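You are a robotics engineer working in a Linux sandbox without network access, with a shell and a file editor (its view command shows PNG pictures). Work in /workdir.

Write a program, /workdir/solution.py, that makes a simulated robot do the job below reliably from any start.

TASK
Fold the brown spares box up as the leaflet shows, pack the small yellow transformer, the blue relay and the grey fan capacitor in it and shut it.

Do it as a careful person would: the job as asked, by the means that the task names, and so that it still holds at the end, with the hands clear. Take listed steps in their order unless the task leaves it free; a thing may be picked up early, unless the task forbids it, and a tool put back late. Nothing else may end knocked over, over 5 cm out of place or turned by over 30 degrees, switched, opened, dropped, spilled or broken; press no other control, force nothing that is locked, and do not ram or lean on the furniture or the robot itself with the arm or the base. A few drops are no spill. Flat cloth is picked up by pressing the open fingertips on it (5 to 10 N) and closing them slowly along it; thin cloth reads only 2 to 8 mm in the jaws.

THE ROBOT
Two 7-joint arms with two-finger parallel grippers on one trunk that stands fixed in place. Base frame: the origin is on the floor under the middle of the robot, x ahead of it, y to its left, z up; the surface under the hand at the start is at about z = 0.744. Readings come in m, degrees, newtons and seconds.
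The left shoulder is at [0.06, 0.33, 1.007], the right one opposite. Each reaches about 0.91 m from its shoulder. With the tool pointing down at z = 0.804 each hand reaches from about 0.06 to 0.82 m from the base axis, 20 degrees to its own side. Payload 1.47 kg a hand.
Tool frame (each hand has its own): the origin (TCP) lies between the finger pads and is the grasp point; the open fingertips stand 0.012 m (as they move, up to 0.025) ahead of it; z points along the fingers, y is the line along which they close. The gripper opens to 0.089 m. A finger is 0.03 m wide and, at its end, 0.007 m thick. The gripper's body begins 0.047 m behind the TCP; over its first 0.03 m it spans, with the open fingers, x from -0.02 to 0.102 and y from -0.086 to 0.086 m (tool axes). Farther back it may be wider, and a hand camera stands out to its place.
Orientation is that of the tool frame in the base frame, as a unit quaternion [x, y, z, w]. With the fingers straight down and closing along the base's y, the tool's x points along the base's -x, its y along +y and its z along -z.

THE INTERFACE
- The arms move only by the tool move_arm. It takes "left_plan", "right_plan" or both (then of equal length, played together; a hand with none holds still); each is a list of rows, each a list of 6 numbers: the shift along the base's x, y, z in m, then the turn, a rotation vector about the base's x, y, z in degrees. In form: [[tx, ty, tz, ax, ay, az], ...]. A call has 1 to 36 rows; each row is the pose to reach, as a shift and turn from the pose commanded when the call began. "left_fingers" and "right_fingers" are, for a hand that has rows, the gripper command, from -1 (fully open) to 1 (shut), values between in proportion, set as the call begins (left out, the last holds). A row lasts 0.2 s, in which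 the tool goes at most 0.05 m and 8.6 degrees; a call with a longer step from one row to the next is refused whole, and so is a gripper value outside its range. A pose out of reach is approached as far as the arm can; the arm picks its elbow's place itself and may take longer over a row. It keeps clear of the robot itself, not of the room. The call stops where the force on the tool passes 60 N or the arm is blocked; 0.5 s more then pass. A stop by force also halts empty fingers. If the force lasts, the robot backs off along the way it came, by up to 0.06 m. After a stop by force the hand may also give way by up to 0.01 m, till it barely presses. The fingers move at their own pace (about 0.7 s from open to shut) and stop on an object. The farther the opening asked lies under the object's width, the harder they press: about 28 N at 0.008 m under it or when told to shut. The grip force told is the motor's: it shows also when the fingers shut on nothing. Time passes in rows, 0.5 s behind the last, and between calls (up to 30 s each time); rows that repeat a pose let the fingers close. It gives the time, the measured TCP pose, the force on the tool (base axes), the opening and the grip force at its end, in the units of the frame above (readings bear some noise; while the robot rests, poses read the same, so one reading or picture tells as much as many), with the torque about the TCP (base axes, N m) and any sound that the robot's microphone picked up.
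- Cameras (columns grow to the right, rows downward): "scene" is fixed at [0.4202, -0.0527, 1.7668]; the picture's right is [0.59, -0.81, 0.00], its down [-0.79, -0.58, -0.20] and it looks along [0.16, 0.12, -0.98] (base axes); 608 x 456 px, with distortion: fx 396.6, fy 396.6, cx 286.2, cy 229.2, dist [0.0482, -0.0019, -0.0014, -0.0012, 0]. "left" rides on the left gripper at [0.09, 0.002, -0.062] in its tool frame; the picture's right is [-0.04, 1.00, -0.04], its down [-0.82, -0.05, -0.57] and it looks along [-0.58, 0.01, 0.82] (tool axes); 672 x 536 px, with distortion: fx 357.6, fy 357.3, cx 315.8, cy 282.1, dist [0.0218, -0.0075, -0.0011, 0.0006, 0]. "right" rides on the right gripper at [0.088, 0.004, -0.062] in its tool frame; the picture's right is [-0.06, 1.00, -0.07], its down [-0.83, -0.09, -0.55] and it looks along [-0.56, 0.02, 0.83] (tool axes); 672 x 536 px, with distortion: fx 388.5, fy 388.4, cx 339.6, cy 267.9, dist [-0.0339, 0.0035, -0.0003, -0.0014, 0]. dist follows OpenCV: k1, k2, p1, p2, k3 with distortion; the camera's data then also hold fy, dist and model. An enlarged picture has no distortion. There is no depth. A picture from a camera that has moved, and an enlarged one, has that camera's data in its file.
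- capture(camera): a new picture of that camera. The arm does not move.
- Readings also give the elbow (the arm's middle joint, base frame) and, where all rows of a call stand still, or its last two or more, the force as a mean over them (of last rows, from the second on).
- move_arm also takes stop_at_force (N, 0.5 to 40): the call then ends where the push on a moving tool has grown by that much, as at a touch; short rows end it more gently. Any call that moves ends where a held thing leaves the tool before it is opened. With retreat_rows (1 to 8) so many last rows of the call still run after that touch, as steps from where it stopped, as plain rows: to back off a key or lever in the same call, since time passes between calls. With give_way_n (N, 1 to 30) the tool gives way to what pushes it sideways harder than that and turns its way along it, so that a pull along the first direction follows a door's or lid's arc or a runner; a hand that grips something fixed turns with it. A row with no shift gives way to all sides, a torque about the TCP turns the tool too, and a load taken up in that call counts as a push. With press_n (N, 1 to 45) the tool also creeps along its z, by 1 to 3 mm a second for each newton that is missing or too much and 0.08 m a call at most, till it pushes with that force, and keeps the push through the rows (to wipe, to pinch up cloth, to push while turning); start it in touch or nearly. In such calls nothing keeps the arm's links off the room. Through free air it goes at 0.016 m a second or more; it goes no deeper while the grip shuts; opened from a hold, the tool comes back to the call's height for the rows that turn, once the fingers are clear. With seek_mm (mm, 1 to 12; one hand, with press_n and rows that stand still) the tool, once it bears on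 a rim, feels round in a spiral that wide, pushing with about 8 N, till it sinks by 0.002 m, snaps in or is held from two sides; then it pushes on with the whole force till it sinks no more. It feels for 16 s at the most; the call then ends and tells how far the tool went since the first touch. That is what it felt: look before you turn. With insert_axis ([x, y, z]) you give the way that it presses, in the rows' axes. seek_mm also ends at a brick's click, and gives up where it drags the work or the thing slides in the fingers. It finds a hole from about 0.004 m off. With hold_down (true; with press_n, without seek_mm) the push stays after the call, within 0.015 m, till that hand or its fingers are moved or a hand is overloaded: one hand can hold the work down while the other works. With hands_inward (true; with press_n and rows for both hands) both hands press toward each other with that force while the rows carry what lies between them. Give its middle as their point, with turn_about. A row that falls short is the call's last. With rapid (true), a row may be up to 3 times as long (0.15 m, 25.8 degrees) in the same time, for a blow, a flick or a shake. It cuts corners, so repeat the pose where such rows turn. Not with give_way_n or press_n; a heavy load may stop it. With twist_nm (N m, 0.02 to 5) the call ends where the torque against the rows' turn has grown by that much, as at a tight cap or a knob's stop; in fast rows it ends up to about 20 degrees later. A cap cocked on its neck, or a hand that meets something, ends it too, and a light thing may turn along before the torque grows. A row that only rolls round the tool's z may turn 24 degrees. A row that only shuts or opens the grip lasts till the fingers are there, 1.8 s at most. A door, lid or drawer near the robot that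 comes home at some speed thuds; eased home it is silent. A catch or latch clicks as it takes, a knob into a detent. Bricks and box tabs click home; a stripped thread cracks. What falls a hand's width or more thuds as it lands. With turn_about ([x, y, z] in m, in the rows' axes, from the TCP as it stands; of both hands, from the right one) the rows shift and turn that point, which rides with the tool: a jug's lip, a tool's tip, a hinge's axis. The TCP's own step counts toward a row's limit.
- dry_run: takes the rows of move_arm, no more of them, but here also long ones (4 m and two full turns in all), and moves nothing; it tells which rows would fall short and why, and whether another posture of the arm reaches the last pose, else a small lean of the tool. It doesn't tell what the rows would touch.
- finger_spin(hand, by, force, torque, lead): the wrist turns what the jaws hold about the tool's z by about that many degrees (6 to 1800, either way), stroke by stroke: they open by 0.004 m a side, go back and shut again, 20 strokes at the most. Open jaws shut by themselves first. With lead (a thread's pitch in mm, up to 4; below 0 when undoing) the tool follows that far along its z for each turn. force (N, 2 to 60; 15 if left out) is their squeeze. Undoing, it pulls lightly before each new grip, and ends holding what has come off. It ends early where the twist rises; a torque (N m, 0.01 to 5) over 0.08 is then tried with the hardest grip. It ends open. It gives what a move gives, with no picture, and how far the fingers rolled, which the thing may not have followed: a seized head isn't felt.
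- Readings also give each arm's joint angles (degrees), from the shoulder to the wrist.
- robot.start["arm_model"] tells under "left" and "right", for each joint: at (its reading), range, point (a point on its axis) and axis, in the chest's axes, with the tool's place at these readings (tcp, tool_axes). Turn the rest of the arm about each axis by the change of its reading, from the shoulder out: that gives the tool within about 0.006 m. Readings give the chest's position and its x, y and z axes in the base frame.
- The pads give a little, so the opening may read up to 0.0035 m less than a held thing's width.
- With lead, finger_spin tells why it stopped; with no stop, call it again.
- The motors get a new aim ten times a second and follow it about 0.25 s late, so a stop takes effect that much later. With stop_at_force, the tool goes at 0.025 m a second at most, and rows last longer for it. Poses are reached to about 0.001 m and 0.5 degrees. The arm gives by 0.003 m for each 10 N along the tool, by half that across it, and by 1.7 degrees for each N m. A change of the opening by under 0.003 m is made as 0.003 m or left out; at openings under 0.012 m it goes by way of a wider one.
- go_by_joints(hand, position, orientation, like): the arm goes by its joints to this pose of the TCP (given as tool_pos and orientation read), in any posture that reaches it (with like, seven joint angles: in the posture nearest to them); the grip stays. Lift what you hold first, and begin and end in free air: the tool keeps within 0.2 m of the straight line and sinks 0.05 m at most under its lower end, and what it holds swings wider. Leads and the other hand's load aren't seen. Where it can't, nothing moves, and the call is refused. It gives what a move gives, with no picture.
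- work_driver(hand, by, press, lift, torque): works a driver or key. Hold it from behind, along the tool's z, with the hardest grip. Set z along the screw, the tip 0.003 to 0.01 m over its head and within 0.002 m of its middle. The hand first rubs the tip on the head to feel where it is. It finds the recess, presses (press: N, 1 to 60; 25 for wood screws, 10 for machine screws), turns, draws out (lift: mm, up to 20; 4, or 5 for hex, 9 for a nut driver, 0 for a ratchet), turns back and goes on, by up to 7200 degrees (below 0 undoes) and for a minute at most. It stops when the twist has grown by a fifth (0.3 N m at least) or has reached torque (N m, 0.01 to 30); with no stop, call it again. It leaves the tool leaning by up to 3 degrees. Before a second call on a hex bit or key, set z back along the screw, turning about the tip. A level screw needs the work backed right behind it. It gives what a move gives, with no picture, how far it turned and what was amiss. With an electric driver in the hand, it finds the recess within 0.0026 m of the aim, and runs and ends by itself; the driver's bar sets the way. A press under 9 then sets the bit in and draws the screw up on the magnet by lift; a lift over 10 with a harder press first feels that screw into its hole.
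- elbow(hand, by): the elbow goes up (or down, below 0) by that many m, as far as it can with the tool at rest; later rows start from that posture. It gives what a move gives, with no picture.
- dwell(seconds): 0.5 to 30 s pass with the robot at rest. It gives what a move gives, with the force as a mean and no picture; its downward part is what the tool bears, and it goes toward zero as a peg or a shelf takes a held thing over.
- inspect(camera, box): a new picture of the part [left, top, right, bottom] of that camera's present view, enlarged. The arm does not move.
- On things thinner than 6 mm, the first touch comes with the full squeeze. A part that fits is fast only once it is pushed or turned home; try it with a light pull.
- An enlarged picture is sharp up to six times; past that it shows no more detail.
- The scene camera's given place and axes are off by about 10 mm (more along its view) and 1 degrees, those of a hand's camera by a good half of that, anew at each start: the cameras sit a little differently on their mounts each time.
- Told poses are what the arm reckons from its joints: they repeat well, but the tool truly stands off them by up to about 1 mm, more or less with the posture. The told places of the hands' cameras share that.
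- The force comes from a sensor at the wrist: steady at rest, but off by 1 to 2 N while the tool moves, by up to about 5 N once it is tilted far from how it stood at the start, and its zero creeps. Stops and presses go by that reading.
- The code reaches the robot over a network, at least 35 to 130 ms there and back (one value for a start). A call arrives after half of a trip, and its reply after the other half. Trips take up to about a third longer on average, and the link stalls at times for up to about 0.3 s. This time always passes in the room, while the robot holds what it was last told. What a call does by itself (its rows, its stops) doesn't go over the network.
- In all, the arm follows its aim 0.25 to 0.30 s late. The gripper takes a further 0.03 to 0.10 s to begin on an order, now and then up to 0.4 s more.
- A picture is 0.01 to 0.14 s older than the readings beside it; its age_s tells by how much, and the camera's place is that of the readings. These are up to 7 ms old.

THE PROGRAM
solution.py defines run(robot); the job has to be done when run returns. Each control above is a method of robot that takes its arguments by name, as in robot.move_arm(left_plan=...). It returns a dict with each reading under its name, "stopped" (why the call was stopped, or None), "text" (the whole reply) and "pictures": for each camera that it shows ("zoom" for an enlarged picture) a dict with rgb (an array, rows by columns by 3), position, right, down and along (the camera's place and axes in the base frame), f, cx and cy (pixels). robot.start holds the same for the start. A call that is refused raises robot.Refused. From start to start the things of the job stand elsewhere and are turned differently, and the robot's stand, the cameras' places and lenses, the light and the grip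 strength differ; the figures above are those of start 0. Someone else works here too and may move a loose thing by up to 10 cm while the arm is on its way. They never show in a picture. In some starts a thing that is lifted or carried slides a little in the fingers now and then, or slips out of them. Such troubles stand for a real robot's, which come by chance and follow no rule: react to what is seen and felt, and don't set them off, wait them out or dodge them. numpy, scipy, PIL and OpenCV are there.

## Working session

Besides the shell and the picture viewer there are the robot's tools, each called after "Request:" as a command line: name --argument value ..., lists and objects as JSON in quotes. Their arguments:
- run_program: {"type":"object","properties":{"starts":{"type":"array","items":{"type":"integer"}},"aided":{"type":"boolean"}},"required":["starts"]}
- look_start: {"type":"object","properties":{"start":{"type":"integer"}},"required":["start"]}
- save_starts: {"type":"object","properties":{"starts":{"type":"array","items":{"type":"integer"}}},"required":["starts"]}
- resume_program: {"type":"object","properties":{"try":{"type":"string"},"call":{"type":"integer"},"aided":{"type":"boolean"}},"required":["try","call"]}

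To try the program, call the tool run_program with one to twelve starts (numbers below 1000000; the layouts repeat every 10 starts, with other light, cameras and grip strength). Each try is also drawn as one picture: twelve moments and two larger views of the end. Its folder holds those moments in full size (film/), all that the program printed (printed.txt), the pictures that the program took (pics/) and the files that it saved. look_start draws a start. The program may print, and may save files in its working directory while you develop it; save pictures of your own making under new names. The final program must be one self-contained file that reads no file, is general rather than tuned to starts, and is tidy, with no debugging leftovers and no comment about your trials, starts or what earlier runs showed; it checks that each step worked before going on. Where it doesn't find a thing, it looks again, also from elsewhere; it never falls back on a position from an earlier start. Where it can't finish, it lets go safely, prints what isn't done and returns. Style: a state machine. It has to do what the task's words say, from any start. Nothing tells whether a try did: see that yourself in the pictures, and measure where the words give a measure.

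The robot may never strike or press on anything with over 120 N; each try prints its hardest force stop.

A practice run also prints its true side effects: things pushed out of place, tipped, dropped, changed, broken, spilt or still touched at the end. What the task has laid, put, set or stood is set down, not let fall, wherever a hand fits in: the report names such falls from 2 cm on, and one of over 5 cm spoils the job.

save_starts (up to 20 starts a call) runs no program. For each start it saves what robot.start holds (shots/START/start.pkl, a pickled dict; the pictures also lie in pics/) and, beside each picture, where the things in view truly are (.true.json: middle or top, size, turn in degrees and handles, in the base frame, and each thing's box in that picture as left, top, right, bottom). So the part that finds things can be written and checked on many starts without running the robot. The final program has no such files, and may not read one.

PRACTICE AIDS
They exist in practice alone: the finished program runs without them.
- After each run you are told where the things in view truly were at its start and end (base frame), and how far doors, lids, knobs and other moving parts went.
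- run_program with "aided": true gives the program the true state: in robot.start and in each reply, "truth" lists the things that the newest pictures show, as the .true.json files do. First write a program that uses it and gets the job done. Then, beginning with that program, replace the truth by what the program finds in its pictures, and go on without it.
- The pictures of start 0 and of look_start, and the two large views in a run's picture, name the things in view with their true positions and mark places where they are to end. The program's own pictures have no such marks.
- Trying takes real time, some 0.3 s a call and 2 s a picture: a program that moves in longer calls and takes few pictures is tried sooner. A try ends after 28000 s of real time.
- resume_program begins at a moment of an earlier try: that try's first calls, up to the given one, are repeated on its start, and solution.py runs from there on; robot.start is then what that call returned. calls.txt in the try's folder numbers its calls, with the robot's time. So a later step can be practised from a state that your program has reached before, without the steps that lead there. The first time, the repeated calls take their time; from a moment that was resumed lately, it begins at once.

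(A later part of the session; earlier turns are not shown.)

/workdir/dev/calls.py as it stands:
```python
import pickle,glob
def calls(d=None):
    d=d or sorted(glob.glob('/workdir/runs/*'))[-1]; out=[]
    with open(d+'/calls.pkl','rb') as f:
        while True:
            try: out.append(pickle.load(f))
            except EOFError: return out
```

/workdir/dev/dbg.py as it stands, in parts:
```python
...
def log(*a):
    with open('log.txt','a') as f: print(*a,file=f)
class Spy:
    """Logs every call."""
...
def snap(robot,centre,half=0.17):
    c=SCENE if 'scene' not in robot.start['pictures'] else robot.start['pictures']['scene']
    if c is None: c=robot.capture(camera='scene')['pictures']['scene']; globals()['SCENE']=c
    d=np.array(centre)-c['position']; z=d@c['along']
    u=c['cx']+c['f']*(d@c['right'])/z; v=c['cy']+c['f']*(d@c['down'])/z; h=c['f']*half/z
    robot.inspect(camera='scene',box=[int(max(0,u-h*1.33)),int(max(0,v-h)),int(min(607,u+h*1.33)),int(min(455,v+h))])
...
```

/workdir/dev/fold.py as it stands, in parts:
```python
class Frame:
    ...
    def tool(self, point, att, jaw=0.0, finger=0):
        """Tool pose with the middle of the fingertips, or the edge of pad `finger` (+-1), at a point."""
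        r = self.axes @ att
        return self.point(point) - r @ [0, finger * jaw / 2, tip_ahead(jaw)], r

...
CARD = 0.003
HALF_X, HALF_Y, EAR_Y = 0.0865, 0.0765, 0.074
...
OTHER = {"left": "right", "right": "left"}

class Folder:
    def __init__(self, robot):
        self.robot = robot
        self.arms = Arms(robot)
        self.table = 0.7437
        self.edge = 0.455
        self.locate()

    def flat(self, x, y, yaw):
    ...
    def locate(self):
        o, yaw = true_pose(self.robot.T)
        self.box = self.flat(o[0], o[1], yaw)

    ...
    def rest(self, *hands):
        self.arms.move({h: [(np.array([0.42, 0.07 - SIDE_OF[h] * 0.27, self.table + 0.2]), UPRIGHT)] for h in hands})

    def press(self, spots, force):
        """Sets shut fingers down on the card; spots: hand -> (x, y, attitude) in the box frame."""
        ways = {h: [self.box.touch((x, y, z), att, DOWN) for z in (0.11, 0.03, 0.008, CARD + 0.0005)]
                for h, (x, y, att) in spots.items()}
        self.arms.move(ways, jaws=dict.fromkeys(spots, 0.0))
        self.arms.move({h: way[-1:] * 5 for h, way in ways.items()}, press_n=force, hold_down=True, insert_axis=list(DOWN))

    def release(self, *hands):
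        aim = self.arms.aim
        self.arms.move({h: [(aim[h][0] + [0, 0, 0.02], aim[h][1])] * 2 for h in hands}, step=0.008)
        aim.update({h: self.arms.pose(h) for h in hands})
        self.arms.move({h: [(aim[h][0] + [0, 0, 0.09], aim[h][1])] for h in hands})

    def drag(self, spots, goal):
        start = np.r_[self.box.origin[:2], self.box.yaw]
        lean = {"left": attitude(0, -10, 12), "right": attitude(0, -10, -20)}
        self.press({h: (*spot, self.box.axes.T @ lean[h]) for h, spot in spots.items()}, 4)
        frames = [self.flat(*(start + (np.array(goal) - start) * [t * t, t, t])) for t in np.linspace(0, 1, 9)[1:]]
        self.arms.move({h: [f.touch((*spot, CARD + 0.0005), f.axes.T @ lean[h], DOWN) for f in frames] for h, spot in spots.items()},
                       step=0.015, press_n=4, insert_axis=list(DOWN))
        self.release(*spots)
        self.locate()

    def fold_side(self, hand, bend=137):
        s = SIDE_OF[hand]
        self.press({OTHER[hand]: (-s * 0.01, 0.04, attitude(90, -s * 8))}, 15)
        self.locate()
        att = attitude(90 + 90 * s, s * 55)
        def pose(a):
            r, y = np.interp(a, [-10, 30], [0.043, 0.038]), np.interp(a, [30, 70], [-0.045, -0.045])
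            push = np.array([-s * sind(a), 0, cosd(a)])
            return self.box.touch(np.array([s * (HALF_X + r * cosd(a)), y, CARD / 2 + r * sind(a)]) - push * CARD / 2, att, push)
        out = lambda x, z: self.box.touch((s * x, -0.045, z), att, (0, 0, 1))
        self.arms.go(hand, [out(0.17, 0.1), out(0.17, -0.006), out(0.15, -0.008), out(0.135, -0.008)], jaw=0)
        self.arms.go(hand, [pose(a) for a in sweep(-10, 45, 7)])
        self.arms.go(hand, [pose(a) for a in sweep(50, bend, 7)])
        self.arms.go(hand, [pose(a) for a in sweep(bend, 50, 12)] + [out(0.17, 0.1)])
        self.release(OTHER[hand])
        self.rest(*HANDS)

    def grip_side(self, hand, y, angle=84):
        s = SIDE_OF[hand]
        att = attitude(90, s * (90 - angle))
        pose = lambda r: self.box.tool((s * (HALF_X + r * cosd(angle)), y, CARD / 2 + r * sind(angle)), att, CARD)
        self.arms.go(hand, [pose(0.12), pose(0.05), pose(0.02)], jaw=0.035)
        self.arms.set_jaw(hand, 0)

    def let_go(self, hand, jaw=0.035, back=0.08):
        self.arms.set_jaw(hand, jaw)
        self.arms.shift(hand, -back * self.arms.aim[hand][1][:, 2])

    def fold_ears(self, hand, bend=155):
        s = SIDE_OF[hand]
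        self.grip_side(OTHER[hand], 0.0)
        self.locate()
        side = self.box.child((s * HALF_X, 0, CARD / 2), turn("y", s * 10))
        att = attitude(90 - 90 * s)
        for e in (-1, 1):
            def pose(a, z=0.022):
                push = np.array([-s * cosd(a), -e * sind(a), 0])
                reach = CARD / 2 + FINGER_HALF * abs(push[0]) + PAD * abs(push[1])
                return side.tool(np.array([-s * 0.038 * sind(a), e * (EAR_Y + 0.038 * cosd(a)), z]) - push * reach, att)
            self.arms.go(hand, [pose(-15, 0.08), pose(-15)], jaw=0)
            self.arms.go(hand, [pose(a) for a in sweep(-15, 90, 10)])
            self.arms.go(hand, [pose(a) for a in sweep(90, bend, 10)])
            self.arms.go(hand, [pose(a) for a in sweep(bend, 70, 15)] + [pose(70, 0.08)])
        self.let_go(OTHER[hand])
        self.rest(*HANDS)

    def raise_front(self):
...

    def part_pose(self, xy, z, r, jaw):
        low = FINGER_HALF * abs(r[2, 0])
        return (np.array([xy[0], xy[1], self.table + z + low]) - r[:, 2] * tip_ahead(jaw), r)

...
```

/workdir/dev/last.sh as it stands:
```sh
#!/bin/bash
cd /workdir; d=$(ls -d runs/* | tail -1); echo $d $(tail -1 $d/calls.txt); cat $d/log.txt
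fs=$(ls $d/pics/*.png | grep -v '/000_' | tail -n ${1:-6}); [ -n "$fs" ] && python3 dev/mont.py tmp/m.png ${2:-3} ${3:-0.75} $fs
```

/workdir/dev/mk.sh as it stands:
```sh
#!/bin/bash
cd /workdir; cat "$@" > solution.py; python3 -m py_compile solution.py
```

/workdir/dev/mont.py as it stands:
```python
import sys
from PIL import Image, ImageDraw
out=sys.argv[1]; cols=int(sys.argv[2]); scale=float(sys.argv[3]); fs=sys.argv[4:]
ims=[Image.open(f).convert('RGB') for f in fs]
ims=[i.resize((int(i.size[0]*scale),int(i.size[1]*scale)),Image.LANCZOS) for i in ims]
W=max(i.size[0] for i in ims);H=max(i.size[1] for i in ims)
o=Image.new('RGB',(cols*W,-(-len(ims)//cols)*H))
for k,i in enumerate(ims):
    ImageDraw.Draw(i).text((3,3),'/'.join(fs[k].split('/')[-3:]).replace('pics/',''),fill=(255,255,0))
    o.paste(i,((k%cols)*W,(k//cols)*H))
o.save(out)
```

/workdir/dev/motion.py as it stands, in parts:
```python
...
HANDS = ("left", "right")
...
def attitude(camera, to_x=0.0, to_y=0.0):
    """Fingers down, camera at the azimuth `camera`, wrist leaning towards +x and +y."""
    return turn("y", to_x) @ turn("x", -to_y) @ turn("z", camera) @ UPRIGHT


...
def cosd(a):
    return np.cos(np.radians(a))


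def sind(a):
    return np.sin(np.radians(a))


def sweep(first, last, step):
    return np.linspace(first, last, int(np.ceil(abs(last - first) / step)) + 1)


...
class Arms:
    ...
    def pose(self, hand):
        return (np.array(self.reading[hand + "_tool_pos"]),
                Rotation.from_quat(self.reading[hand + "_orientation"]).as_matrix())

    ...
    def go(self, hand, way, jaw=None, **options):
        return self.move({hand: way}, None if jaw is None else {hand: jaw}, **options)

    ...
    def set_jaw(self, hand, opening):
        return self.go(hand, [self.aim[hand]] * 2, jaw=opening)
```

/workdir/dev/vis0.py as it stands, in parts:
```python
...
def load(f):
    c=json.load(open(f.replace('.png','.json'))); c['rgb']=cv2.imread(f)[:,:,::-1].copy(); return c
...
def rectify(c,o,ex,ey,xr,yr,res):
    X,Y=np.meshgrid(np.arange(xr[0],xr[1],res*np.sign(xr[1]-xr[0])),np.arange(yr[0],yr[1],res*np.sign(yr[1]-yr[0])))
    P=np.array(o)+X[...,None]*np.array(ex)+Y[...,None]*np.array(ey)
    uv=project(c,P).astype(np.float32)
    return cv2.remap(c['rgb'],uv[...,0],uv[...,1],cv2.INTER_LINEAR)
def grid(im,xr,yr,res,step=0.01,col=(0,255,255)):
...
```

```bash
cd /workdir && sed -i 's/for h, spot in spots.items()}, 4)/for h, spot in spots.items()}, 10)/; s/step=0.015, press_n=4/step=0.015, press_n=10/' dev/fold.py
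cat > dev/e5.py <<'E'
def run(robot):
    robot=Spy(robot); f=Folder(robot); a=f.arms
    try:
        f.drag({'left':(0,0.055)},(f.edge+0.09,0.04,f.box.yaw))
        for i in range(3):
            f.drag({'left':(0,0.22),'right':(0.07,0.05)},(f.edge-0.01,0.1,-90))
            if abs(f.box.yaw+90)<3 and abs(f.box.origin[0]-f.edge+0.01)<0.008: break
        f.rest(*HANDS); snap(robot,f.box.origin,0.3)
        f.fold_side('right'); f.locate(); f.fold_side('left'); f.locate(); snap(robot,f.box.origin)
        f.fold_ears('right'); f.locate(); f.fold_ears('left'); f.locate(); snap(robot,f.box.origin)
        f.raise_front()
    except Trouble as e: log('TROUBLE',e)
    snap(robot,f.box.origin)
E
dev/mk.sh dev/motion.py dev/dbg.py dev/fold.py dev/e5.py
```

```text
(no output)
```

Request:
resume_program --try "runs/014_start0" --call 20 --aided true

```text
start 0: the program ran to its end; ended at 212 s after 74 calls; force stops 0; side effects: none; picture: runs/018_start0/film.png
truly, at the start (base frame, m): brown spares box middle [0.628, 0.159, 0.745], turned 2.0 degrees; small yellow transformer middle [0.524, -0.102, 0.754], turned -86.0 degrees; brown spares box inside top [0.628, 0.161, 0.747], turned 2.0 degrees; blue relay middle [0.61, -0.086, 0.755], turned 155.0 degrees; grey fan capacitor middle [0.753, -0.02, 0.753], turned 65.0 degrees; brown spares box left side middle [0.517, 0.155, 0.745], turned to 0.0 degrees (shut 90.0, open 0.0); brown spares box left back ear middle [0.514, 0.255, 0.745], turned to 0.0 degrees (shut 90.0, open 0.0); brown spares box left front ear middle [0.521, 0.053, 0.745], turned to -0.0 degrees (shut 90.0, open 0.0); brown spares box left lid wing middle [0.521, 0.354, 0.745], turned to 0.0 degrees (shut 90.0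, open 0.0); brown spares box back wall middle [0.624, 0.26, 0.745], turned to -0.0 degrees (shut 90.0, open 0.0); brown spares box inner wall middle [0.633, 0.004, 0.745], turned to 0.0 degrees (shut 90.0, open 0.0); brown spares box front wall middle [0.631, 0.058, 0.745], turned to -0.0 degrees (shut 90.0, open 0.0); brown spares box lid middle [0.621, 0.355, 0.745], turned to 0.0 degrees (shut 90.0, open 0.0); brown spares box wall top middle [0.632, 0.031, 0.745], turned to -0.0 degrees (shut 90.0, open 0.0); brown spares box lid flap middle [0.618, 0.446, 0.745], turned to 0.0 degrees (shut 90.0, open 0.0); brown spares box right side middle [0.738, 0.163, 0.745], turned to 0.0 degrees (shut 90.0, open 0.0)
truly, at the end (base frame, m): brown spares box middle [0.436, 0.121, 0.745], turned -92.0 degrees; small yellow transformer middle [0.534, -0.4, 0.754], turned 0.0 degrees; brown spares box inside top [0.438, 0.121, 0.747], turned -92.0 degrees; blue relay middle [0.535, -0.32, 0.755], turned 180.0 degrees; grey fan capacitor middle [0.534, -0.241, 0.753], turned 90.0 degrees; brown spares box left side middle [0.439, 0.219, 0.767], turned to 62.2 degrees (shut 90.0, open 0.0); brown spares box left front ear middle [0.336, 0.221, 0.767], turned to 0.3 degrees (shut 90.0, open 0.0); brown spares box left back ear middle [0.518, 0.193, 0.779], turned to 75.6 degrees (shut 90.0, open 0.0); brown spares box right side middle [0.433, 0.018, 0.762], turned to 45.3 degrees (shut 90.0, open 0.0); brown spares box right front ear middle [0.331, 0.023, 0.765], turned to 7.7 degrees (shut 90.0, open 0.0); brown spares box right back ear middle [0.534, 0.015, 0.763], turned to 1.3 degrees (shut 90.0, open 0.0); brown spares box front wall middle [0.335, 0.124, 0.745],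 turned to 0.2 degrees (shut 90.0, open 0.0); brown spares box wall top middle [0.308, 0.125, 0.745], turned to -0.1 degrees (shut 90.0, open 0.0); brown spares box back wall middle [0.537, 0.118, 0.745], turned to -0.0 degrees (shut 90.0, open 0.0); brown spares box left lid wing middle [0.638, 0.216, 0.745], turned to 0.2 degrees (shut 90.0, open 0.0); brown spares box inner wall middle [0.281, 0.125, 0.745], turned to -0.0 degrees (shut 90.0, open 0.0)
truly, parts that move: brown spares box left side turns from 90 (shut) to 0 (open) degrees: 0 at the start, 0 to 130.7 on the way, 62.2 at the end; brown spares box left back ear turns from 90 (shut) to 0 (open) degrees: 0 at the start, 0 to 147.6 on the way, 75.6 at the end; brown spares box left front ear turns from 90 (shut) to 0 (open) degrees: -0 at the start, -0 to 2.9 on the way, 0.3 at the end; brown spares box left lid wing turns from 90 (shut) to 0 (open) degrees: 0 at the start, 0 to 0.2 on the way, 0.2 at the end; brown spares box back wall turns from 90 (shut) to 0 (open) degrees: -0 at the start, -4.4 to 10.3 on the way, -0 at the end; brown spares box inner wall turns from 90 (shut) to 0 (open) degrees: 0 at the start, 0 to 0 on the way, -0 at the end; brown spares box front wall turns from 90 (shut) to 0 (open) degrees: -0 at the start, -1 to 2.2 on the way, 0.2 at the end; brown spares box lid turns from 90 (shut) to 0 (open) degrees: 0 at the start, -1.4 to 0.2 on the way, 0 at the end
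```

```bash
cd /workdir && dev/last.sh 4 2 0.9
```

```text
runs/018_start0 94 211.9 s inspect
1 moveL t42 box(628,159,745)y2t0
2 moveL t44 box(629,159,745)y2t0 Fl(-1.9,0.4,7.6)
3 moveL t48 box(553,42,745)y3t0 Fl(2.1,1.8,8.9)
4 moveL t49 box(549,42,745)y3t0
5 moveL t50
6 moveLR t54
7 moveLR t56 box(551,42,745)y3t0 Fl(-2.1,1.0,8.3) Fr(-1.4,-1.7,6.8)
8 moveLR t61 box(444,73,745)y-73t0 Fl(0.8,2.7,9.1) Fr(3.1,-0.9,9.9)
9 moveLR t62 box(440,74,745)y-73t0
10 moveLR t64
11 moveLR t66
12 moveLR t67 box(441,75,745)y-74t0 Fl(-1.8,0.8,7.2) Fr(-1.4,-1.1,7.5)
13 moveLR t70 box(447,95,745)y-88t0 Fl(-1.0,3.6,8.9) Fr(2.3,-3.1,10.0)
14 moveLR t71 box(444,96,745)y-88t0
15 moveLR t73
16 moveLR t76
17 capt t-1
18 insp t-1
19 moveL t80
20 moveL t82 box(447,95,745)y-88t0 Fl(-2.8,1.5,12.8)
21 moveR t86 Fl(-2.8,1.4,14.8)
22 moveR t88 RS38 box(448,96,745)y-89t0 Fl(-1.5,3.4,15.1) Fr(0.3,-4.3,-2.7)
23 moveR t92 RS130 box(448,97,745)y-90t0 Fl(-0.9,3.7,15.3) Fr(0.8,-4.1,1.0)
24 moveR t95 RS66 Fl(-0.9,3.7,14.7)
25 moveL t97 box(446,97,745)y-90t0
26 moveL t98
27 moveLR t101
28 moveR t104
29 moveR t106 box(448,100,745)y-90t0 Fr(-2.1,-1.5,11.8)
30 moveL t110 Fr(-2.3,-1.2,14.8)
31 moveL t113 LS40 box(449,99,745)y-89t0 Fl(-0.1,4.0,-2.5) Fr(-1.2,-2.9,15.2)
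32 moveL t116 LS131 box(449,98,745)y-89t0 Fl(0.5,4.0,0.9) Fr(-0.8,-2.9,15.1)
33 moveL t120 LS67 Fr(-0.9,-2.8,15.1)
34 moveR t121 box(447,97,745)y-89t0
35 moveR t122
36 moveLR t126
37 insp t-1
38 moveL t128
39 moveL t129 LS84 Fl(-0.0,0.3,2.2) Gl2.6/25N
40 moveR t133 LS85 RS64 RFE4 BW-2 box(452,99,745)y-89t12 Fl(0.0,3.0,2.1) Gl3.3/25N Fr(-2.3,-2.6,6.4)
41 moveR t136 RS66 RFE0 box(454,97,746)y-88t12 Gl2.6/25N
42 moveR t138 Gl2.6/25N
43 moveR t141 Gl2.6/25N
44 moveR t143 LID-1 Gl2.6/25N
45 moveR t146 LS97 RS75 RBE6 BW0 box(444,115,752)y-88t12 Fl(-16.9,24.0,14.0) Gl5.0/26N Fr(15.5,-26.1,5.3)
46 moveR t148 LS108 RS73 RBE12 BW-4 box(436,120,755)y-93t13 Fl(-18.6,23.3,14.0) Gl9.2/28N Fr(13.4,-23.9,5.5)
47 moveR t151 LS112 RS66 RBE1 BW-1 box(448,109,784)y-92t31 Fl(1.2,3.8,0.3) Gl3.3/25N Fr(-0.9,-3.0,0.4)
48 moveL t152 LS97 box(448,111,785)y-92t30 Fl(0.1,1.6,-0.6)
49 moveL t154 LS93 RS74 RBE5 box(446,124,826)y-89t9 Fl(-0.4,2.2,-0.2) Fr(0.8,-1.5,-0.3)
50 moveLR t157 LS67 RS66 RBE1 FW-1 BW0 box(431,117,745)y-87t0
51 moveR t159
52 moveR t161 RS84 BW-1 box(433,117,745)y-87t1 Fr(-0.3,0.5,2.5) Gr2.6/25N
53 moveL t164 LS66 LFE3 BW-2 box(437,116,743)y-88t10 Fl(-1.8,2.1,4.2) Fr(-0.2,-1.8,0.9) Gr3.3/25N
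54 moveL t167 LS67 RS83 LFE0 box(438,117,743)y-88t10 Gr2.6/25N
55 moveL t170 Gr2.6/25N
56 moveL t172 Gr2.6/25N
57 moveL t175 Gr2.6/25N
58 moveL t178 LS72 LBE99 box(437,117,743)y-88t10 Gr3.3/24N
59 moveL t180 LS62 LBE148 box(438,118,743)y-88t10 Gr3.3/25N
60 moveL t182 LBE76 box(438,117,743)y-88t10 Gr2.6/25N
61 moveR t184 RS66 BW0 LID0 box(435,120,745)y-89t0
62 moveR t185
63 moveLR t188
64 insp t-1
65 moveL t191
66 moveL t193 box(437,119,745)y-89t0 Fl(-2.3,1.6,13.1)
67 moveR t197 Fl(-1.4,0.8,15.2)
68 moveR t200 RS31 RFE2 RBE6 FW2 BW7 box(442,119,754)y-88t7 Fl(3.4,2.0,16.6) Fr(-4.5,-2.7,-6.1)
69 moveR t202 RS23 RFE22 RBE9 BW10 box(446,121,759)y-87t10 Fl(9.7,3.9,15.2) Fr(-8.6,-5.5,-6.5)
70 moveR t205 RS45 RFE8 RBE1 FW0 BW0 box(438,120,745)y-92t0 Fl(-2.3,2.0,14.1)
71 moveL t207 box(436,121,745)y-92t0
72 moveL t208
73 moveLR t212
74 insp t-1
```

View /workdir/tmp/m.png

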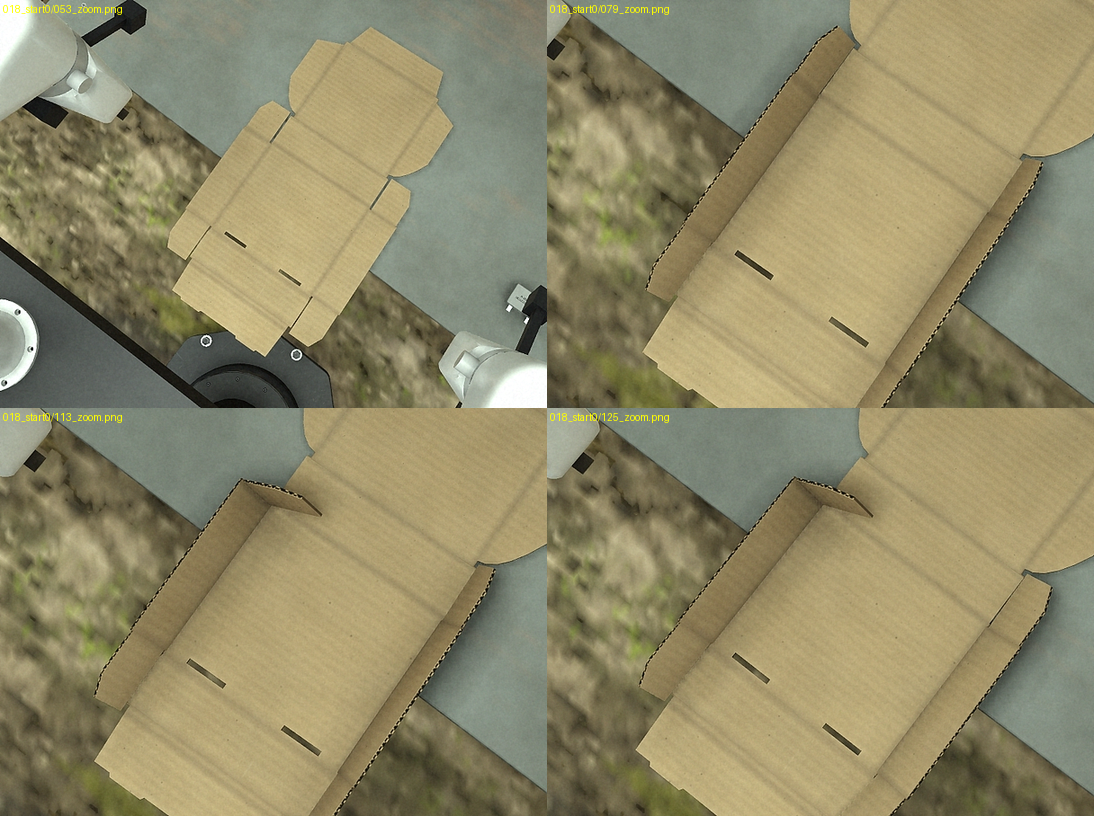

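```bash
cd /workdir && python3 - <<'E'
s=open('dev/fold.py').read()
s=s.replace("def fold_side(self, hand, bend=137):","def fold_side(self, hand, bend=145, wait=0):")
s=s.replace("""sweep(50, bend, 7)])
""","""sweep(50, bend, 7)])
        if wait: self.robot.dwell(seconds=wait)
""")
s=s.replace("def fold_ears(self, hand, bend=155):","def fold_ears(self, hand, bend=158, wait=0):")
s=s.replace("        self.grip_side(OTHER[hand], 0.0)\n","        self.press({OTHER[hand]: (-s * 0.025, 0.04, attitude(90, -s * 12))}, 12)\n")
s=s.replace("""[pose(-15, 0.08), pose(-15)], jaw=0)""","""[pose(-40, 0.09), pose(-40)], jaw=0)""").replace("sweep(-15, 90, 10)","sweep(-40, 90, 10)")
s=s.replace("""sweep(90, bend, 10)])
""","""sweep(90, bend, 10)])
            if wait: self.robot.dwell(seconds=wait)
""")
s=s.replace("sweep(bend, 70, 15)] + [pose(70, 0.08)])\n        self.let_go(OTHER[hand])","sweep(bend, 55, 15)] + [pose(55, 0.09)])\n        self.release(OTHER[hand])")
open('dev/fold.py','w').write(s)
E
cat > dev/e5.py <<'E'
def run(robot):
    robot=Spy(robot); f=Folder(robot); a=f.arms
    try:
        f.fold_side('right',wait=5); f.locate(); f.fold_side('left'); f.locate()
        f.fold_ears('right',wait=5); f.locate(); f.fold_ears('left'); f.locate(); snap(robot,f.box.origin)
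        f.raise_front()
    except Trouble as e: log('TROUBLE',e)
    snap(robot,f.box.origin)
E
dev/mk.sh dev/motion.py dev/dbg.py dev/fold.py dev/e5.py
```

```text
(no output)
```

Request:
resume_program --try "runs/018_start0" --call 36 --aided true

```text
start 0: the program ran to its end; ended at 236 s after 59 calls; force stops 0; side effects: none; picture: runs/019_start0/film.png
truly, at the start (base frame, m): brown spares box middle [0.628, 0.159, 0.745], turned 2.0 degrees; small yellow transformer middle [0.524, -0.102, 0.754], turned -86.0 degrees; brown spares box inside top [0.628, 0.161, 0.747], turned 2.0 degrees; blue relay middle [0.61, -0.086, 0.755], turned 155.0 degrees; grey fan capacitor middle [0.753, -0.02, 0.753], turned 65.0 degrees; brown spares box left side middle [0.517, 0.155, 0.745], turned to 0.0 degrees (shut 90.0, open 0.0); brown spares box left back ear middle [0.514, 0.255, 0.745], turned to 0.0 degrees (shut 90.0, open 0.0); brown spares box left front ear middle [0.521, 0.053, 0.745], turned to -0.0 degrees (shut 90.0, open 0.0); brown spares box left lid wing middle [0.521, 0.354, 0.745], turned to 0.0 degrees (shut 90.0, open 0.0); brown spares box back wall middle [0.624, 0.26, 0.745], turned to -0.0 degrees (shut 90.0, open 0.0); brown spares box inner wall middle [0.633, 0.004, 0.745], turned to 0.0 degrees (shut 90.0, open 0.0); brown spares box front wall middle [0.631, 0.058, 0.745], turned to -0.0 degrees (shut 90.0, open 0.0); brown spares box lid middle [0.621, 0.355, 0.745], turned to 0.0 degrees (shut 90.0, open 0.0); brown spares box wall top middle [0.632, 0.031, 0.745], turned to -0.0 degrees (shut 90.0, open 0.0); brown spares box lid flap middle [0.618, 0.446, 0.745], turned to 0.0 degrees (shut 90.0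, open 0.0); brown spares box right side middle [0.738, 0.163, 0.745], turned to 0.0 degrees (shut 90.0, open 0.0)
truly, at the end (base frame, m): brown spares box middle [0.448, 0.096, 0.745], turned -88.0 degrees; small yellow transformer middle [0.534, -0.4, 0.754], turned 0.0 degrees; brown spares box inside top [0.45, 0.096, 0.747], turned -88.0 degrees; blue relay middle [0.535, -0.32, 0.755], turned 180.0 degrees; grey fan capacitor middle [0.534, -0.241, 0.753], turned 90.0 degrees; brown spares box left side middle [0.444, 0.192, 0.767], turned to 66.1 degrees (shut 90.0, open 0.0); brown spares box left front ear middle [0.365, 0.163, 0.779], turned to 76.7 degrees (shut 90.0, open 0.0); brown spares box left back ear middle [0.525, 0.171, 0.778], turned to 76.4 degrees (shut 90.0, open 0.0); brown spares box right side middle [0.451, 0.002, 0.768], turned to 72.5 degrees (shut 90.0, open 0.0); brown spares box right front ear middle [0.377, 0.027, 0.777], turned to 89.6 degrees (shut 90.0, open 0.0); brown spares box right back ear middle [0.524, 0.031, 0.776], turned to 89.7 degrees (shut 90.0, open 0.0); brown spares box inner wall middle [0.311, 0.091, 0.796], turned to -0.0 degrees (shut 90.0, open 0.0); brown spares box wall top middle [0.332, 0.091, 0.778], turned to -0.0 degrees (shut 90.0, open 0.0); brown spares box front wall middle [0.353, 0.092, 0.761], turned to 39.9 degrees (shut 90.0, open 0.0); brown spares box left lid wing middle [0.643, 0.204, 0.745], turned to 0.0 degrees (shut 90.0, open 0.0); brown spares box back wall middle [0.549, 0.1, 0.745], turned to -0.0 degrees (shut 90.0, open 0.0)
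truly, parts that move: brown spares box left side turns from 90 (shut) to 0 (open) degrees: 0 at the start, 0 to 136.8 on the way, 66.1 at the end; brown spares box left back ear turns from 90 (shut) to 0 (open) degrees: 0 at the start, -4.2 to 148.8 on the way, 76.4 at the end; brown spares box left front ear turns from 90 (shut) to 0 (open) degrees: -0 at the start, -4.3 to 149.4 on the way, 76.7 at the end; brown spares box left lid wing turns from 90 (shut) to 0 (open) degrees: 0 at the start, 0 to 0 on the way, 0 at the end; brown spares box back wall turns from 90 (shut) to 0 (open) degrees: -0 at the start, -0 to 0.6 on the way, -0 at the end; brown spares box inner wall turns from 90 (shut) to 0 (open) degrees: 0 at the start, 0 to 0 on the way, -0 at the end; brown spares box front wall turns from 90 (shut) to 0 (open) degrees: -0 at the start, -0 to 84.1 on the way, 39.9 at the end; brown spares box lid turns from 90 (shut) to 0 (open) degrees: 0 at the start, 0 to 0 on the way, 0 at the end
```

```bash
cd /workdir && dev/last.sh 2 2 0.9
```

```text
runs/019_start0 95 236.1 s inspect
1 moveL t80 box(444,96,745)y-88t0
2 moveL t82 box(446,95,745)y-88t0 Fl(-2.1,1.4,12.6)
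3 moveR t86 Fl(-1.8,0.8,14.0)
4 moveR t88 RS39 box(447,97,745)y-89t0 Fl(-1.4,3.8,16.1) Fr(-0.9,-4.7,-2.2)
5 moveR t92 RS137 RFE-4 RBE-4 Fl(-1.4,4.0,16.0) Fr(0.1,-5.6,3.5)
6 dwel t98 RFE-6 RBE-6 box(448,97,745)y-89t0 Fl(-1.1,4.0,15.9) Fr(-0.0,-5.3,3.5)
7 moveR t101 RS80 RFE-1 RBE-1 Fl(0.0,2.6,15.2)
8 moveL t102 box(445,97,745)y-89t0
9 moveL t104
10 moveLR t107
11 moveR t110
12 moveR t112 box(447,99,745)y-89t0 Fr(-1.7,-1.7,11.9)
13 moveL t116 Fr(-1.4,-1.8,15.2)
14 moveL t118 LS41 box(448,99,745)y-89t0 Fl(0.1,3.4,-2.7) Fr(-1.1,-2.8,15.5)
15 moveL t122 LS137 LFE-4 LBE-4 box(448,97,745)y-88t0 Fl(-0.3,6.0,3.6) Fr(-0.3,-3.6,15.3)
16 moveL t126 LS70 LFE-1 LBE-1 Fr(-0.1,-3.1,15.4)
17 moveR t128 box(446,96,745)y-88t0
18 moveR t129
19 moveLR t133
20 moveL t136
21 moveL t138 box(448,95,745)y-88t0 Fl(-1.7,1.1,10.3)
22 moveR t142 Fl(-1.7,1.1,12.5)
23 moveR t145 RS86 RFE102 Fl(-1.1,0.9,11.8)
24 moveR t147 RS74 RFE154 Fl(-0.9,0.7,12.0)
25 dwel t153 Fl(-0.8,0.9,11.8)
26 moveR t156 RS73 RFE90 box(449,95,745)y-88t0 Fl(-0.4,0.8,11.2)
27 moveR t158 Fl(-0.3,0.3,11.4)
28 moveR t162 RS86 RBE103 Fl(-0.2,0.6,11.6)
29 moveR t164 RS73 RBE155 Fl(-0.6,0.8,12.0)
30 dwel t170 RS72 RBE154 Fl(-0.4,0.6,11.6)
31 moveR t173 RBE90 Fl(-0.1,0.2,11.3)
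32 moveL t174 box(446,96,745)y-88t0
33 moveL t175
34 moveLR t179
35 moveR t182
36 moveR t183 box(448,97,745)y-88t0 Fr(-1.3,-1.4,9.7)
37 moveL t187 Fr(-0.8,-1.0,11.2)
38 moveL t190 LS81 LFE101 Fr(-0.8,-1.0,11.4)
39 moveL t192 LS67 LFE149 Fr(-0.8,-1.0,11.4)
40 moveL t195 LS66 LFE77 box(448,98,745)y-88t0 Fr(-0.9,-1.5,11.7)
41 moveL t198 Fr(-1.0,-1.3,11.6)
42 moveL t201 LS80 LBE100 Fr(-0.8,-1.2,11.3)
43 moveL t203 LS67 LBE149 Fr(-0.6,-1.0,11.2)
44 moveL t206 LS66 LBE76 Fr(-0.3,-0.9,10.9)
45 moveR t208 box(446,96,745)y-88t0
46 moveR t209
47 moveLR t212
48 capt t-1
49 insp t-1
50 moveL t215
51 moveL t217 box(449,95,745)y-88t0 Fl(-2.5,0.9,12.7)
52 moveR t222 box(450,95,745)y-88t0 Fl(-1.7,1.3,14.7)
53 moveR t224 FW34 BW1 box(451,95,746)y-88t1 Fl(0.9,1.1,14.6) Fr(-2.8,-1.9,-3.9)
54 moveR t226 LFE87 FW84 BW0 box(452,95,745)y-88t0 Fl(1.2,2.0,15.1) Fr(-3.7,-1.8,-0.1)
55 moveR t230 LFE77 FW40 Fl(1.3,2.1,14.8)
56 moveL t231 box(448,96,745)y-88t0
57 moveL t232
58 moveLR t236
59 insp t-1
```

View /workdir/tmp/m.png

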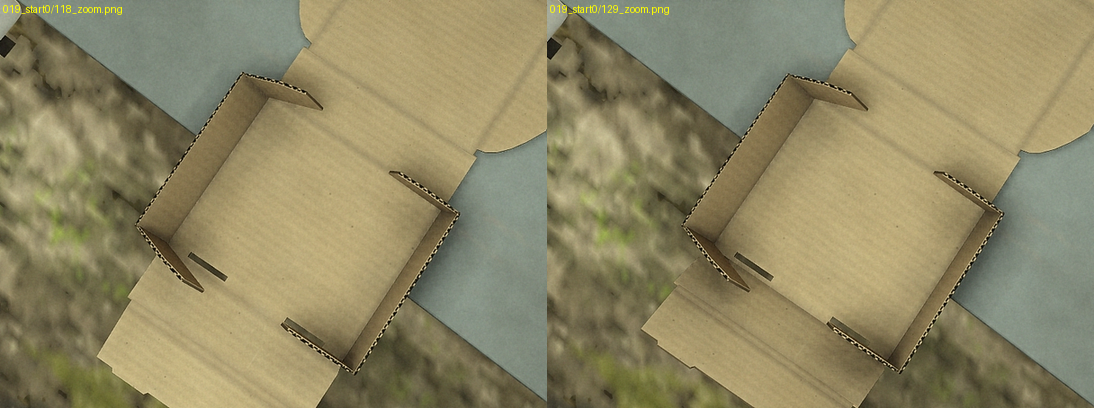

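```bash
cd /workdir && python3 - <<'E'
s=open('dev/fold.py').read()
s=s.replace("class Folder:",'''def inner_wall(front, curl, r):
    """Point on the outer face of the inner wall, r from its hinge, and the direction that folds it."""
    along = lambda a: np.array([0, -cosd(a), sind(a)])
    push = along(front + curl + 90)
    hinge = np.array([0, -HALF_Y, CARD / 2]) + 0.049 * along(front) + 0.0065 * along(front + curl / 2)
    return hinge + r * along(front + curl) - push * CARD / 2, push


class Folder:''')
s=s.replace("    def part_pose(",'''    def roll_front(self):
        self.press({"left": (-0.018, 0.045, attitude(90, -12, 4))}, 25)
        self.locate()
        def wrap(front, curl, back=0.0):
            tip, push = inner_wall(front, curl, 0.033)
            jaw = 0.0095 + 0.066 * cosd(max(curl, 90) / 2)
            return self.box.tool(tip - back * push, attitude(0, 0, -min(45, 90 - curl / 2)), jaw, finger=-1), jaw
        pose, jaw = wrap(35, 10, 0.01)
        self.arms.go("right", [(pose[0] + [0, 0, 0.08], pose[1]), pose], jaw=jaw)
        self.arms.go("right", [wrap(f, c)[0] for f, c in zip(np.linspace(35, 90, 12), np.linspace(10, 60, 12))])
        snap(self.robot, self.box.origin); self.robot.capture(camera="right")
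        self.arms.go("right", [wrap(90, c)[0] for c in sweep(60, 90, 5)])
        for curl in range(90, 181, 15):
            self.arms.go("right", [wrap(90, min(180, curl + 15))[0]] * 3, jaw=wrap(90, curl)[1], angle=4)
            if curl in (90, 120, 150): self.robot.capture(camera="right")
        self.arms.set_jaw("right", 0)
        self.robot.capture(camera="right")
        self.arms.set_jaw("right", 0.03)
        self.arms.set_jaw("right", 0)
        self.release("left")
        self.rest("left")

    def part_pose(''')
open('dev/fold.py','w').write(s)
E
cat > dev/e5.py <<'E'
def run(robot):
    robot=Spy(robot); f=Folder(robot); a=f.arms
    try:
        f.roll_front()
    except Trouble as e: log('TROUBLE',e)
    snap(robot,f.box.origin)
E
dev/mk.sh dev/motion.py dev/dbg.py dev/fold.py dev/e5.py
```

```text
(no output)
```

Request:
resume_program --try "runs/019_start0" --call 95 --aided true

```text
start 0: the program ran to its end; ended at 245 s after 5 calls; force stops 0; side effects: spares is still touched; picture: runs/020_start0/film.png
truly, at the start (base frame, m): brown spares box middle [0.628, 0.159, 0.745], turned 2.0 degrees; small yellow transformer middle [0.524, -0.102, 0.754], turned -86.0 degrees; brown spares box inside top [0.628, 0.161, 0.747], turned 2.0 degrees; blue relay middle [0.61, -0.086, 0.755], turned 155.0 degrees; grey fan capacitor middle [0.753, -0.02, 0.753], turned 65.0 degrees; brown spares box left side middle [0.517, 0.155, 0.745], turned to 0.0 degrees (shut 90.0, open 0.0); brown spares box left back ear middle [0.514, 0.255, 0.745], turned to 0.0 degrees (shut 90.0, open 0.0); brown spares box left front ear middle [0.521, 0.053, 0.745], turned to -0.0 degrees (shut 90.0, open 0.0); brown spares box left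 lid wing middle [0.521, 0.354, 0.745], turned to 0.0 degrees (shut 90.0, open 0.0); brown spares box back wall middle [0.624, 0.26, 0.745], turned to -0.0 degrees (shut 90.0, open 0.0); brown spares box inner wall middle [0.633, 0.004, 0.745], turned to 0.0 degrees (shut 90.0, open 0.0); brown spares box front wall middle [0.631, 0.058, 0.745], turned to -0.0 degrees (shut 90.0, open 0.0); brown spares box lid middle [0.621, 0.355, 0.745], turned to 0.0 degrees (shut 90.0, open 0.0); brown spares box wall top middle [0.632, 0.031, 0.745], turned to -0.0 degrees (shut 90.0, open 0.0); brown spares box lid flap middle [0.618, 0.446, 0.745], turned to 0.0 degrees (shut 90.0, open 0.0); brown spares box right side middle [0.738, 0.163, 0.745], turned to 0.0 degrees (shut 90.0, open 0.0)
truly, at the end (base frame, m): brown spares box middle [0.453, 0.093, 0.745], turned -88.0 degrees; small yellow transformer middle [0.534, -0.4, 0.754], turned 0.0 degrees; brown spares box inside top [0.455, 0.094, 0.747], turned -88.0 degrees; blue relay middle [0.535, -0.32, 0.755], turned 180.0 degrees; grey fan capacitor middle [0.534, -0.241, 0.753], turned 90.0 degrees; brown spares box inner wall middle [0.316, 0.088, 0.795], turned to -0.0 degrees (shut 90.0, open 0.0); brown spares box back wall middle [0.554, 0.097, 0.745], turned to 0.0 degrees (shut 90.0, open 0.0); brown spares box left back ear middle [0.53, 0.169, 0.778], turned to 76.4 degrees (shut 90.0, open 0.0); brown spares box wall top middle [0.337, 0.089, 0.778], turned to -0.0 degrees (shut 90.0, open 0.0); brown spares box left side middle [0.449, 0.19, 0.767], turned to 66.1 degrees (shut 90.0, open 0.0); brown spares box right back ear middle [0.529, 0.028, 0.776], turned to 89.7 degrees (shut 90.0, open 0.0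); brown spares box front wall middle [0.358, 0.09, 0.761], turned to 39.7 degrees (shut 90.0, open 0.0); brown spares box right side middle [0.456, 0.0, 0.768], turned to 72.5 degrees (shut 90.0, open 0.0); brown spares box left front ear middle [0.37, 0.161, 0.779], turned to 76.7 degrees (shut 90.0, open 0.0); brown spares box right front ear middle [0.382, 0.025, 0.777], turned to 89.6 degrees (shut 90.0, open 0.0); brown spares box lid middle [0.649, 0.101, 0.745], turned to -0.0 degrees (shut 90.0, open 0.0)
truly, parts that move: brown spares box left side turns from 90 (shut) to 0 (open) degrees: 0 at the start, 0 to 136.8 on the way, 66.1 at the end; brown spares box left back ear turns from 90 (shut) to 0 (open) degrees: 0 at the start, -4.2 to 148.8 on the way, 76.4 at the end; brown spares box left front ear turns from 90 (shut) to 0 (open) degrees: -0 at the start, -4.3 to 149.4 on the way, 76.7 at the end; brown spares box left lid wing turns from 90 (shut) to 0 (open) degrees: 0 at the start, 0 to 0 on the way, 0 at the end; brown spares box back wall turns from 90 (shut) to 0 (open) degrees: -0 at the start, -0 to 0.6 on the way, 0 at the end; brown spares box inner wall turns from 90 (shut) to 0 (open) degrees: 0 at the start, 0 to 0 on the way, -0 at the end; brown spares box front wall turns from 90 (shut) to 0 (open) degrees: -0 at the start, -0 to 84.1 on the way, 39.7 at the end; brown spares box lid turns from 90 (shut) to 0 (open) degrees: 0 at the start, 0 to 0 on the way, -0 at the end
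```

```bash
cd /workdir && dev/last.sh 7 4 0.65
```

```text
runs/020_start0 100 245.1 s inspect
1 moveL t239 LS66 RS72 LFE77 RFE90 LBE76 RBE90 FW40 box(448,96,745)y-88t0
2 moveL t241 box(452,94,745)y-88t0 Fl(-3.6,2.1,18.7)
3 moveR t245 box(453,94,745)y-88t0 Fl(-4.5,3.0,25.4) SHORT r row 15 (row 15: the arm would meet the robot's body; short by 0.04 m and 0.0 degrees)
TROUBLE right hand out of reach, approached as far as the arm can: row 15 (row 15: the arm would meet the robot's body; short by 0.04 m and 0.0 degrees)
4 capt t-1
5 insp t-1
```

View /workdir/tmp/m.png

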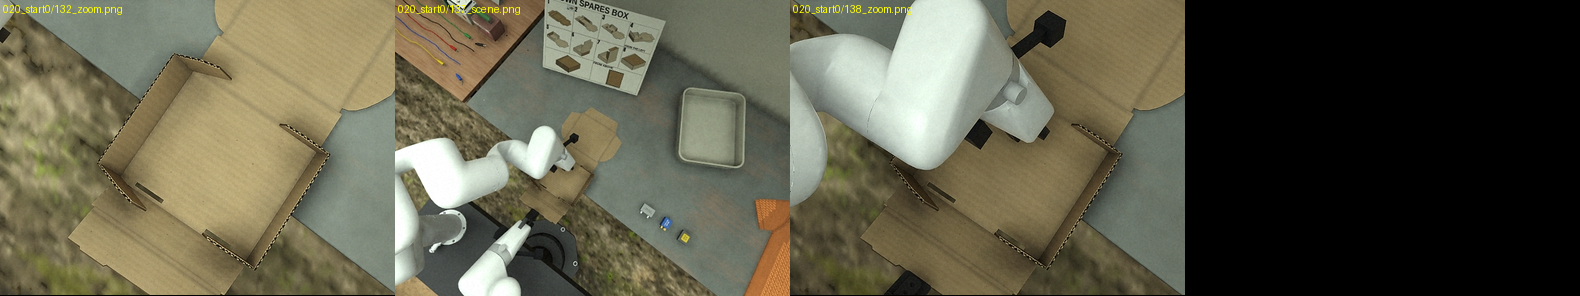

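```bash
cd /workdir && python3 -c "
import sys; sys.path.insert(0,'dev')
from calls import calls
c=calls()
r=c[2][2]; print([(k,v) for k,v in r.items() if 'joint angles' in k or 'tool_pos' in k or 'elbow' in k])
import json,glob
for n in range(10):
    T={}
    for f in glob.glob(f'shots/{n}/pics/*.true.json'):
        d=json.load(open(f)); d=d if isinstance(d,list) else d.get('things',d)
        for t in d: T[t['name']]=t
    print(n,[(k[:12],v.get('centre',v.get('middle')),v.get('yaw',v.get('turn')),v.get('size')) for k,v in T.items() if 'box ' not in k and not any(x in k for x in ('relay','capac','transf'))])
"; python3 dev/mont.py tmp/m.png 2 1.2 runs/020_start0/pics/137_scene.png shots/3/pics/000_scene.png; cat dev/vis0.py
```

```text
[('left_tool_pos', [0.4935, 0.1122, 0.7708]), ('left_joint angles', [38.4, 21.8, -15.1, 126.2, 33.4, 34.2, -1.9]), ('left_elbow', [0.1898, 0.244, 1.2598]), ('right_tool_pos', [0.2626, 0.0875, 0.8275]), ('right_joint angles', [-23.2, -49.7, 104.6, 140.7, 7.6, 20.8, 170.8]), ('right_elbow', [-0.1331, -0.1921, 1.187])]
0 [('brown spares', [0.628, 0.159, 0.745], 2.0, [0.173, 0.153, 0.003])]
1 [('brown spares', [0.599, 0.141, 0.751], 17.0, [0.173, 0.153, 0.003])]
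2 [('brown spares', [0.628, 0.176, 0.737], -23.0, [0.173, 0.153, 0.003])]
3 [('brown spares', [0.619, 0.263, 0.736], -31.0, [0.173, 0.153, 0.003])]
4 [('brown spares', [0.596, 0.092, 0.748], -48.0, [0.173, 0.153, 0.003])]
5 [('brown spares', [0.636, 0.211, 0.751], 0.0, [0.173, 0.153, 0.003])]
6 [('brown spares', [0.575, 0.323, 0.733], 13.0, [0.173, 0.153, 0.003])]
7 [('brown spares', [0.643, 0.256, 0.75], -4.0, [0.173, 0.153, 0.003])]
8 [('brown spares', [0.573, 0.196, 0.742], -33.0, [0.173, 0.153, 0.003])]
9 [('brown spares', [0.629, 0.14, 0.744], -2.0, [0.173, 0.153, 0.003])]
import numpy as np, cv2, json
def load(f):
    c=json.load(open(f.replace('.png','.json'))); c['rgb']=cv2.imread(f)[:,:,::-1].copy(); return c
def project(c,P):
    d=np.asarray(P,float)-c['position']; z=d@np.array(c['along']); x=d@np.array(c['right'])/z; y=d@np.array(c['down'])/z
    k1,k2,p1,p2,k3=c.get('dist') or [0]*5
    r2=x*x+y*y; g=1+r2*(k1+r2*(k2+r2*k3))
    xd=x*g+2*p1*x*y+p2*(r2+2*x*x); yd=y*g+p1*(r2+2*y*y)+2*p2*x*y
    return np.stack([c['cx']+c['f']*xd,c['cy']+c.get('fy',c['f'])*yd],-1)
def rectify(c,o,ex,ey,xr,yr,res):
    X,Y=np.meshgrid(np.arange(xr[0],xr[1],res*np.sign(xr[1]-xr[0])),np.arange(yr[0],yr[1],res*np.sign(yr[1]-yr[0])))
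    P=np.array(o)+X[...,None]*np.array(ex)+Y[...,None]*np.array(ey)
    uv=project(c,P).astype(np.float32)
    return cv2.remap(c['rgb'],uv[...,0],uv[...,1],cv2.INTER_LINEAR)
def grid(im,xr,yr,res,step=0.01,col=(0,255,255)):
    o=im.copy()
    for v in np.arange(-1,1,step):
        i=int(round((v-xr[0])/res*np.sign(xr[1]-xr[0]))); j=int(round((v-yr[0])/res*np.sign(yr[1]-yr[0])))
        cv2.line(o,(i,0),(i,9999),col,1); cv2.line(o,(0,j),(9999,j),col,1)
    o=cv2.addWeighted(o,0.25,im,0.75,0)
    for v in np.arange(-1,1,step):
        i=int(round((v-xr[0])/res*np.sign(xr[1]-xr[0]))); j=int(round((v-yr[0])/res*np.sign(yr[1]-yr[0])))
        cv2.putText(o,'%d'%round(v*1000),(i-10,10),0,0.3,col,1); cv2.putText(o,'%d'%round(v*1000),(0,j+3),0,0.3,col,1)
    return o
```

View /workdir/tmp/m.png

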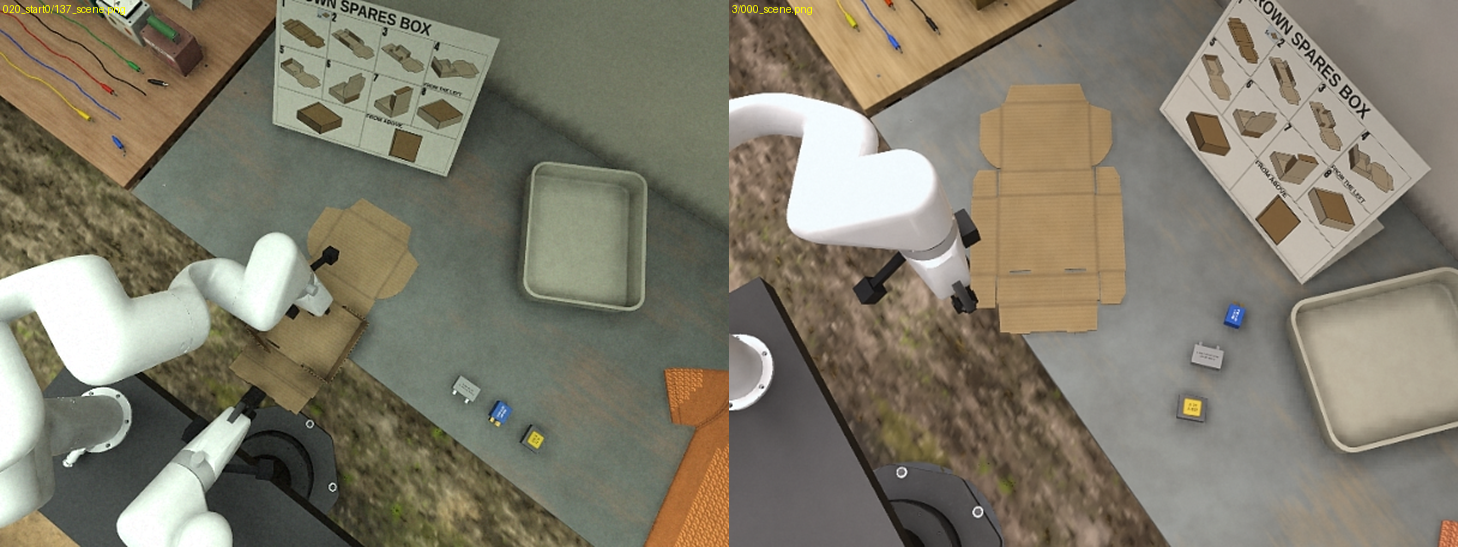

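```bash
cd /workdir && python3 - <<'E'
import sys; sys.path.insert(0,'dev')
from vis0 import *
ims=[]
for n in range(10):
    c=load(f'shots/{n}/pics/000_scene.png')
    im=rectify(c,(0,0,0.742),(0,1,0),(1,0,0),(0.85,-0.7),(1.05,0.12),0.003)
    im=grid(im,(0.85,-0.7),(1.05,0.12),0.003,0.1); cv2.putText(im,str(n),(30,40),0,1,(255,0,0),2); ims.append(im)
ims+= [ims[0]*0]*2
cv2.imwrite('tmp/m.png',np.vstack([np.hstack(ims[i:i+3]) for i in range(0,12,3)])[:,:,::-1])
E
```

```text
(no output)
```

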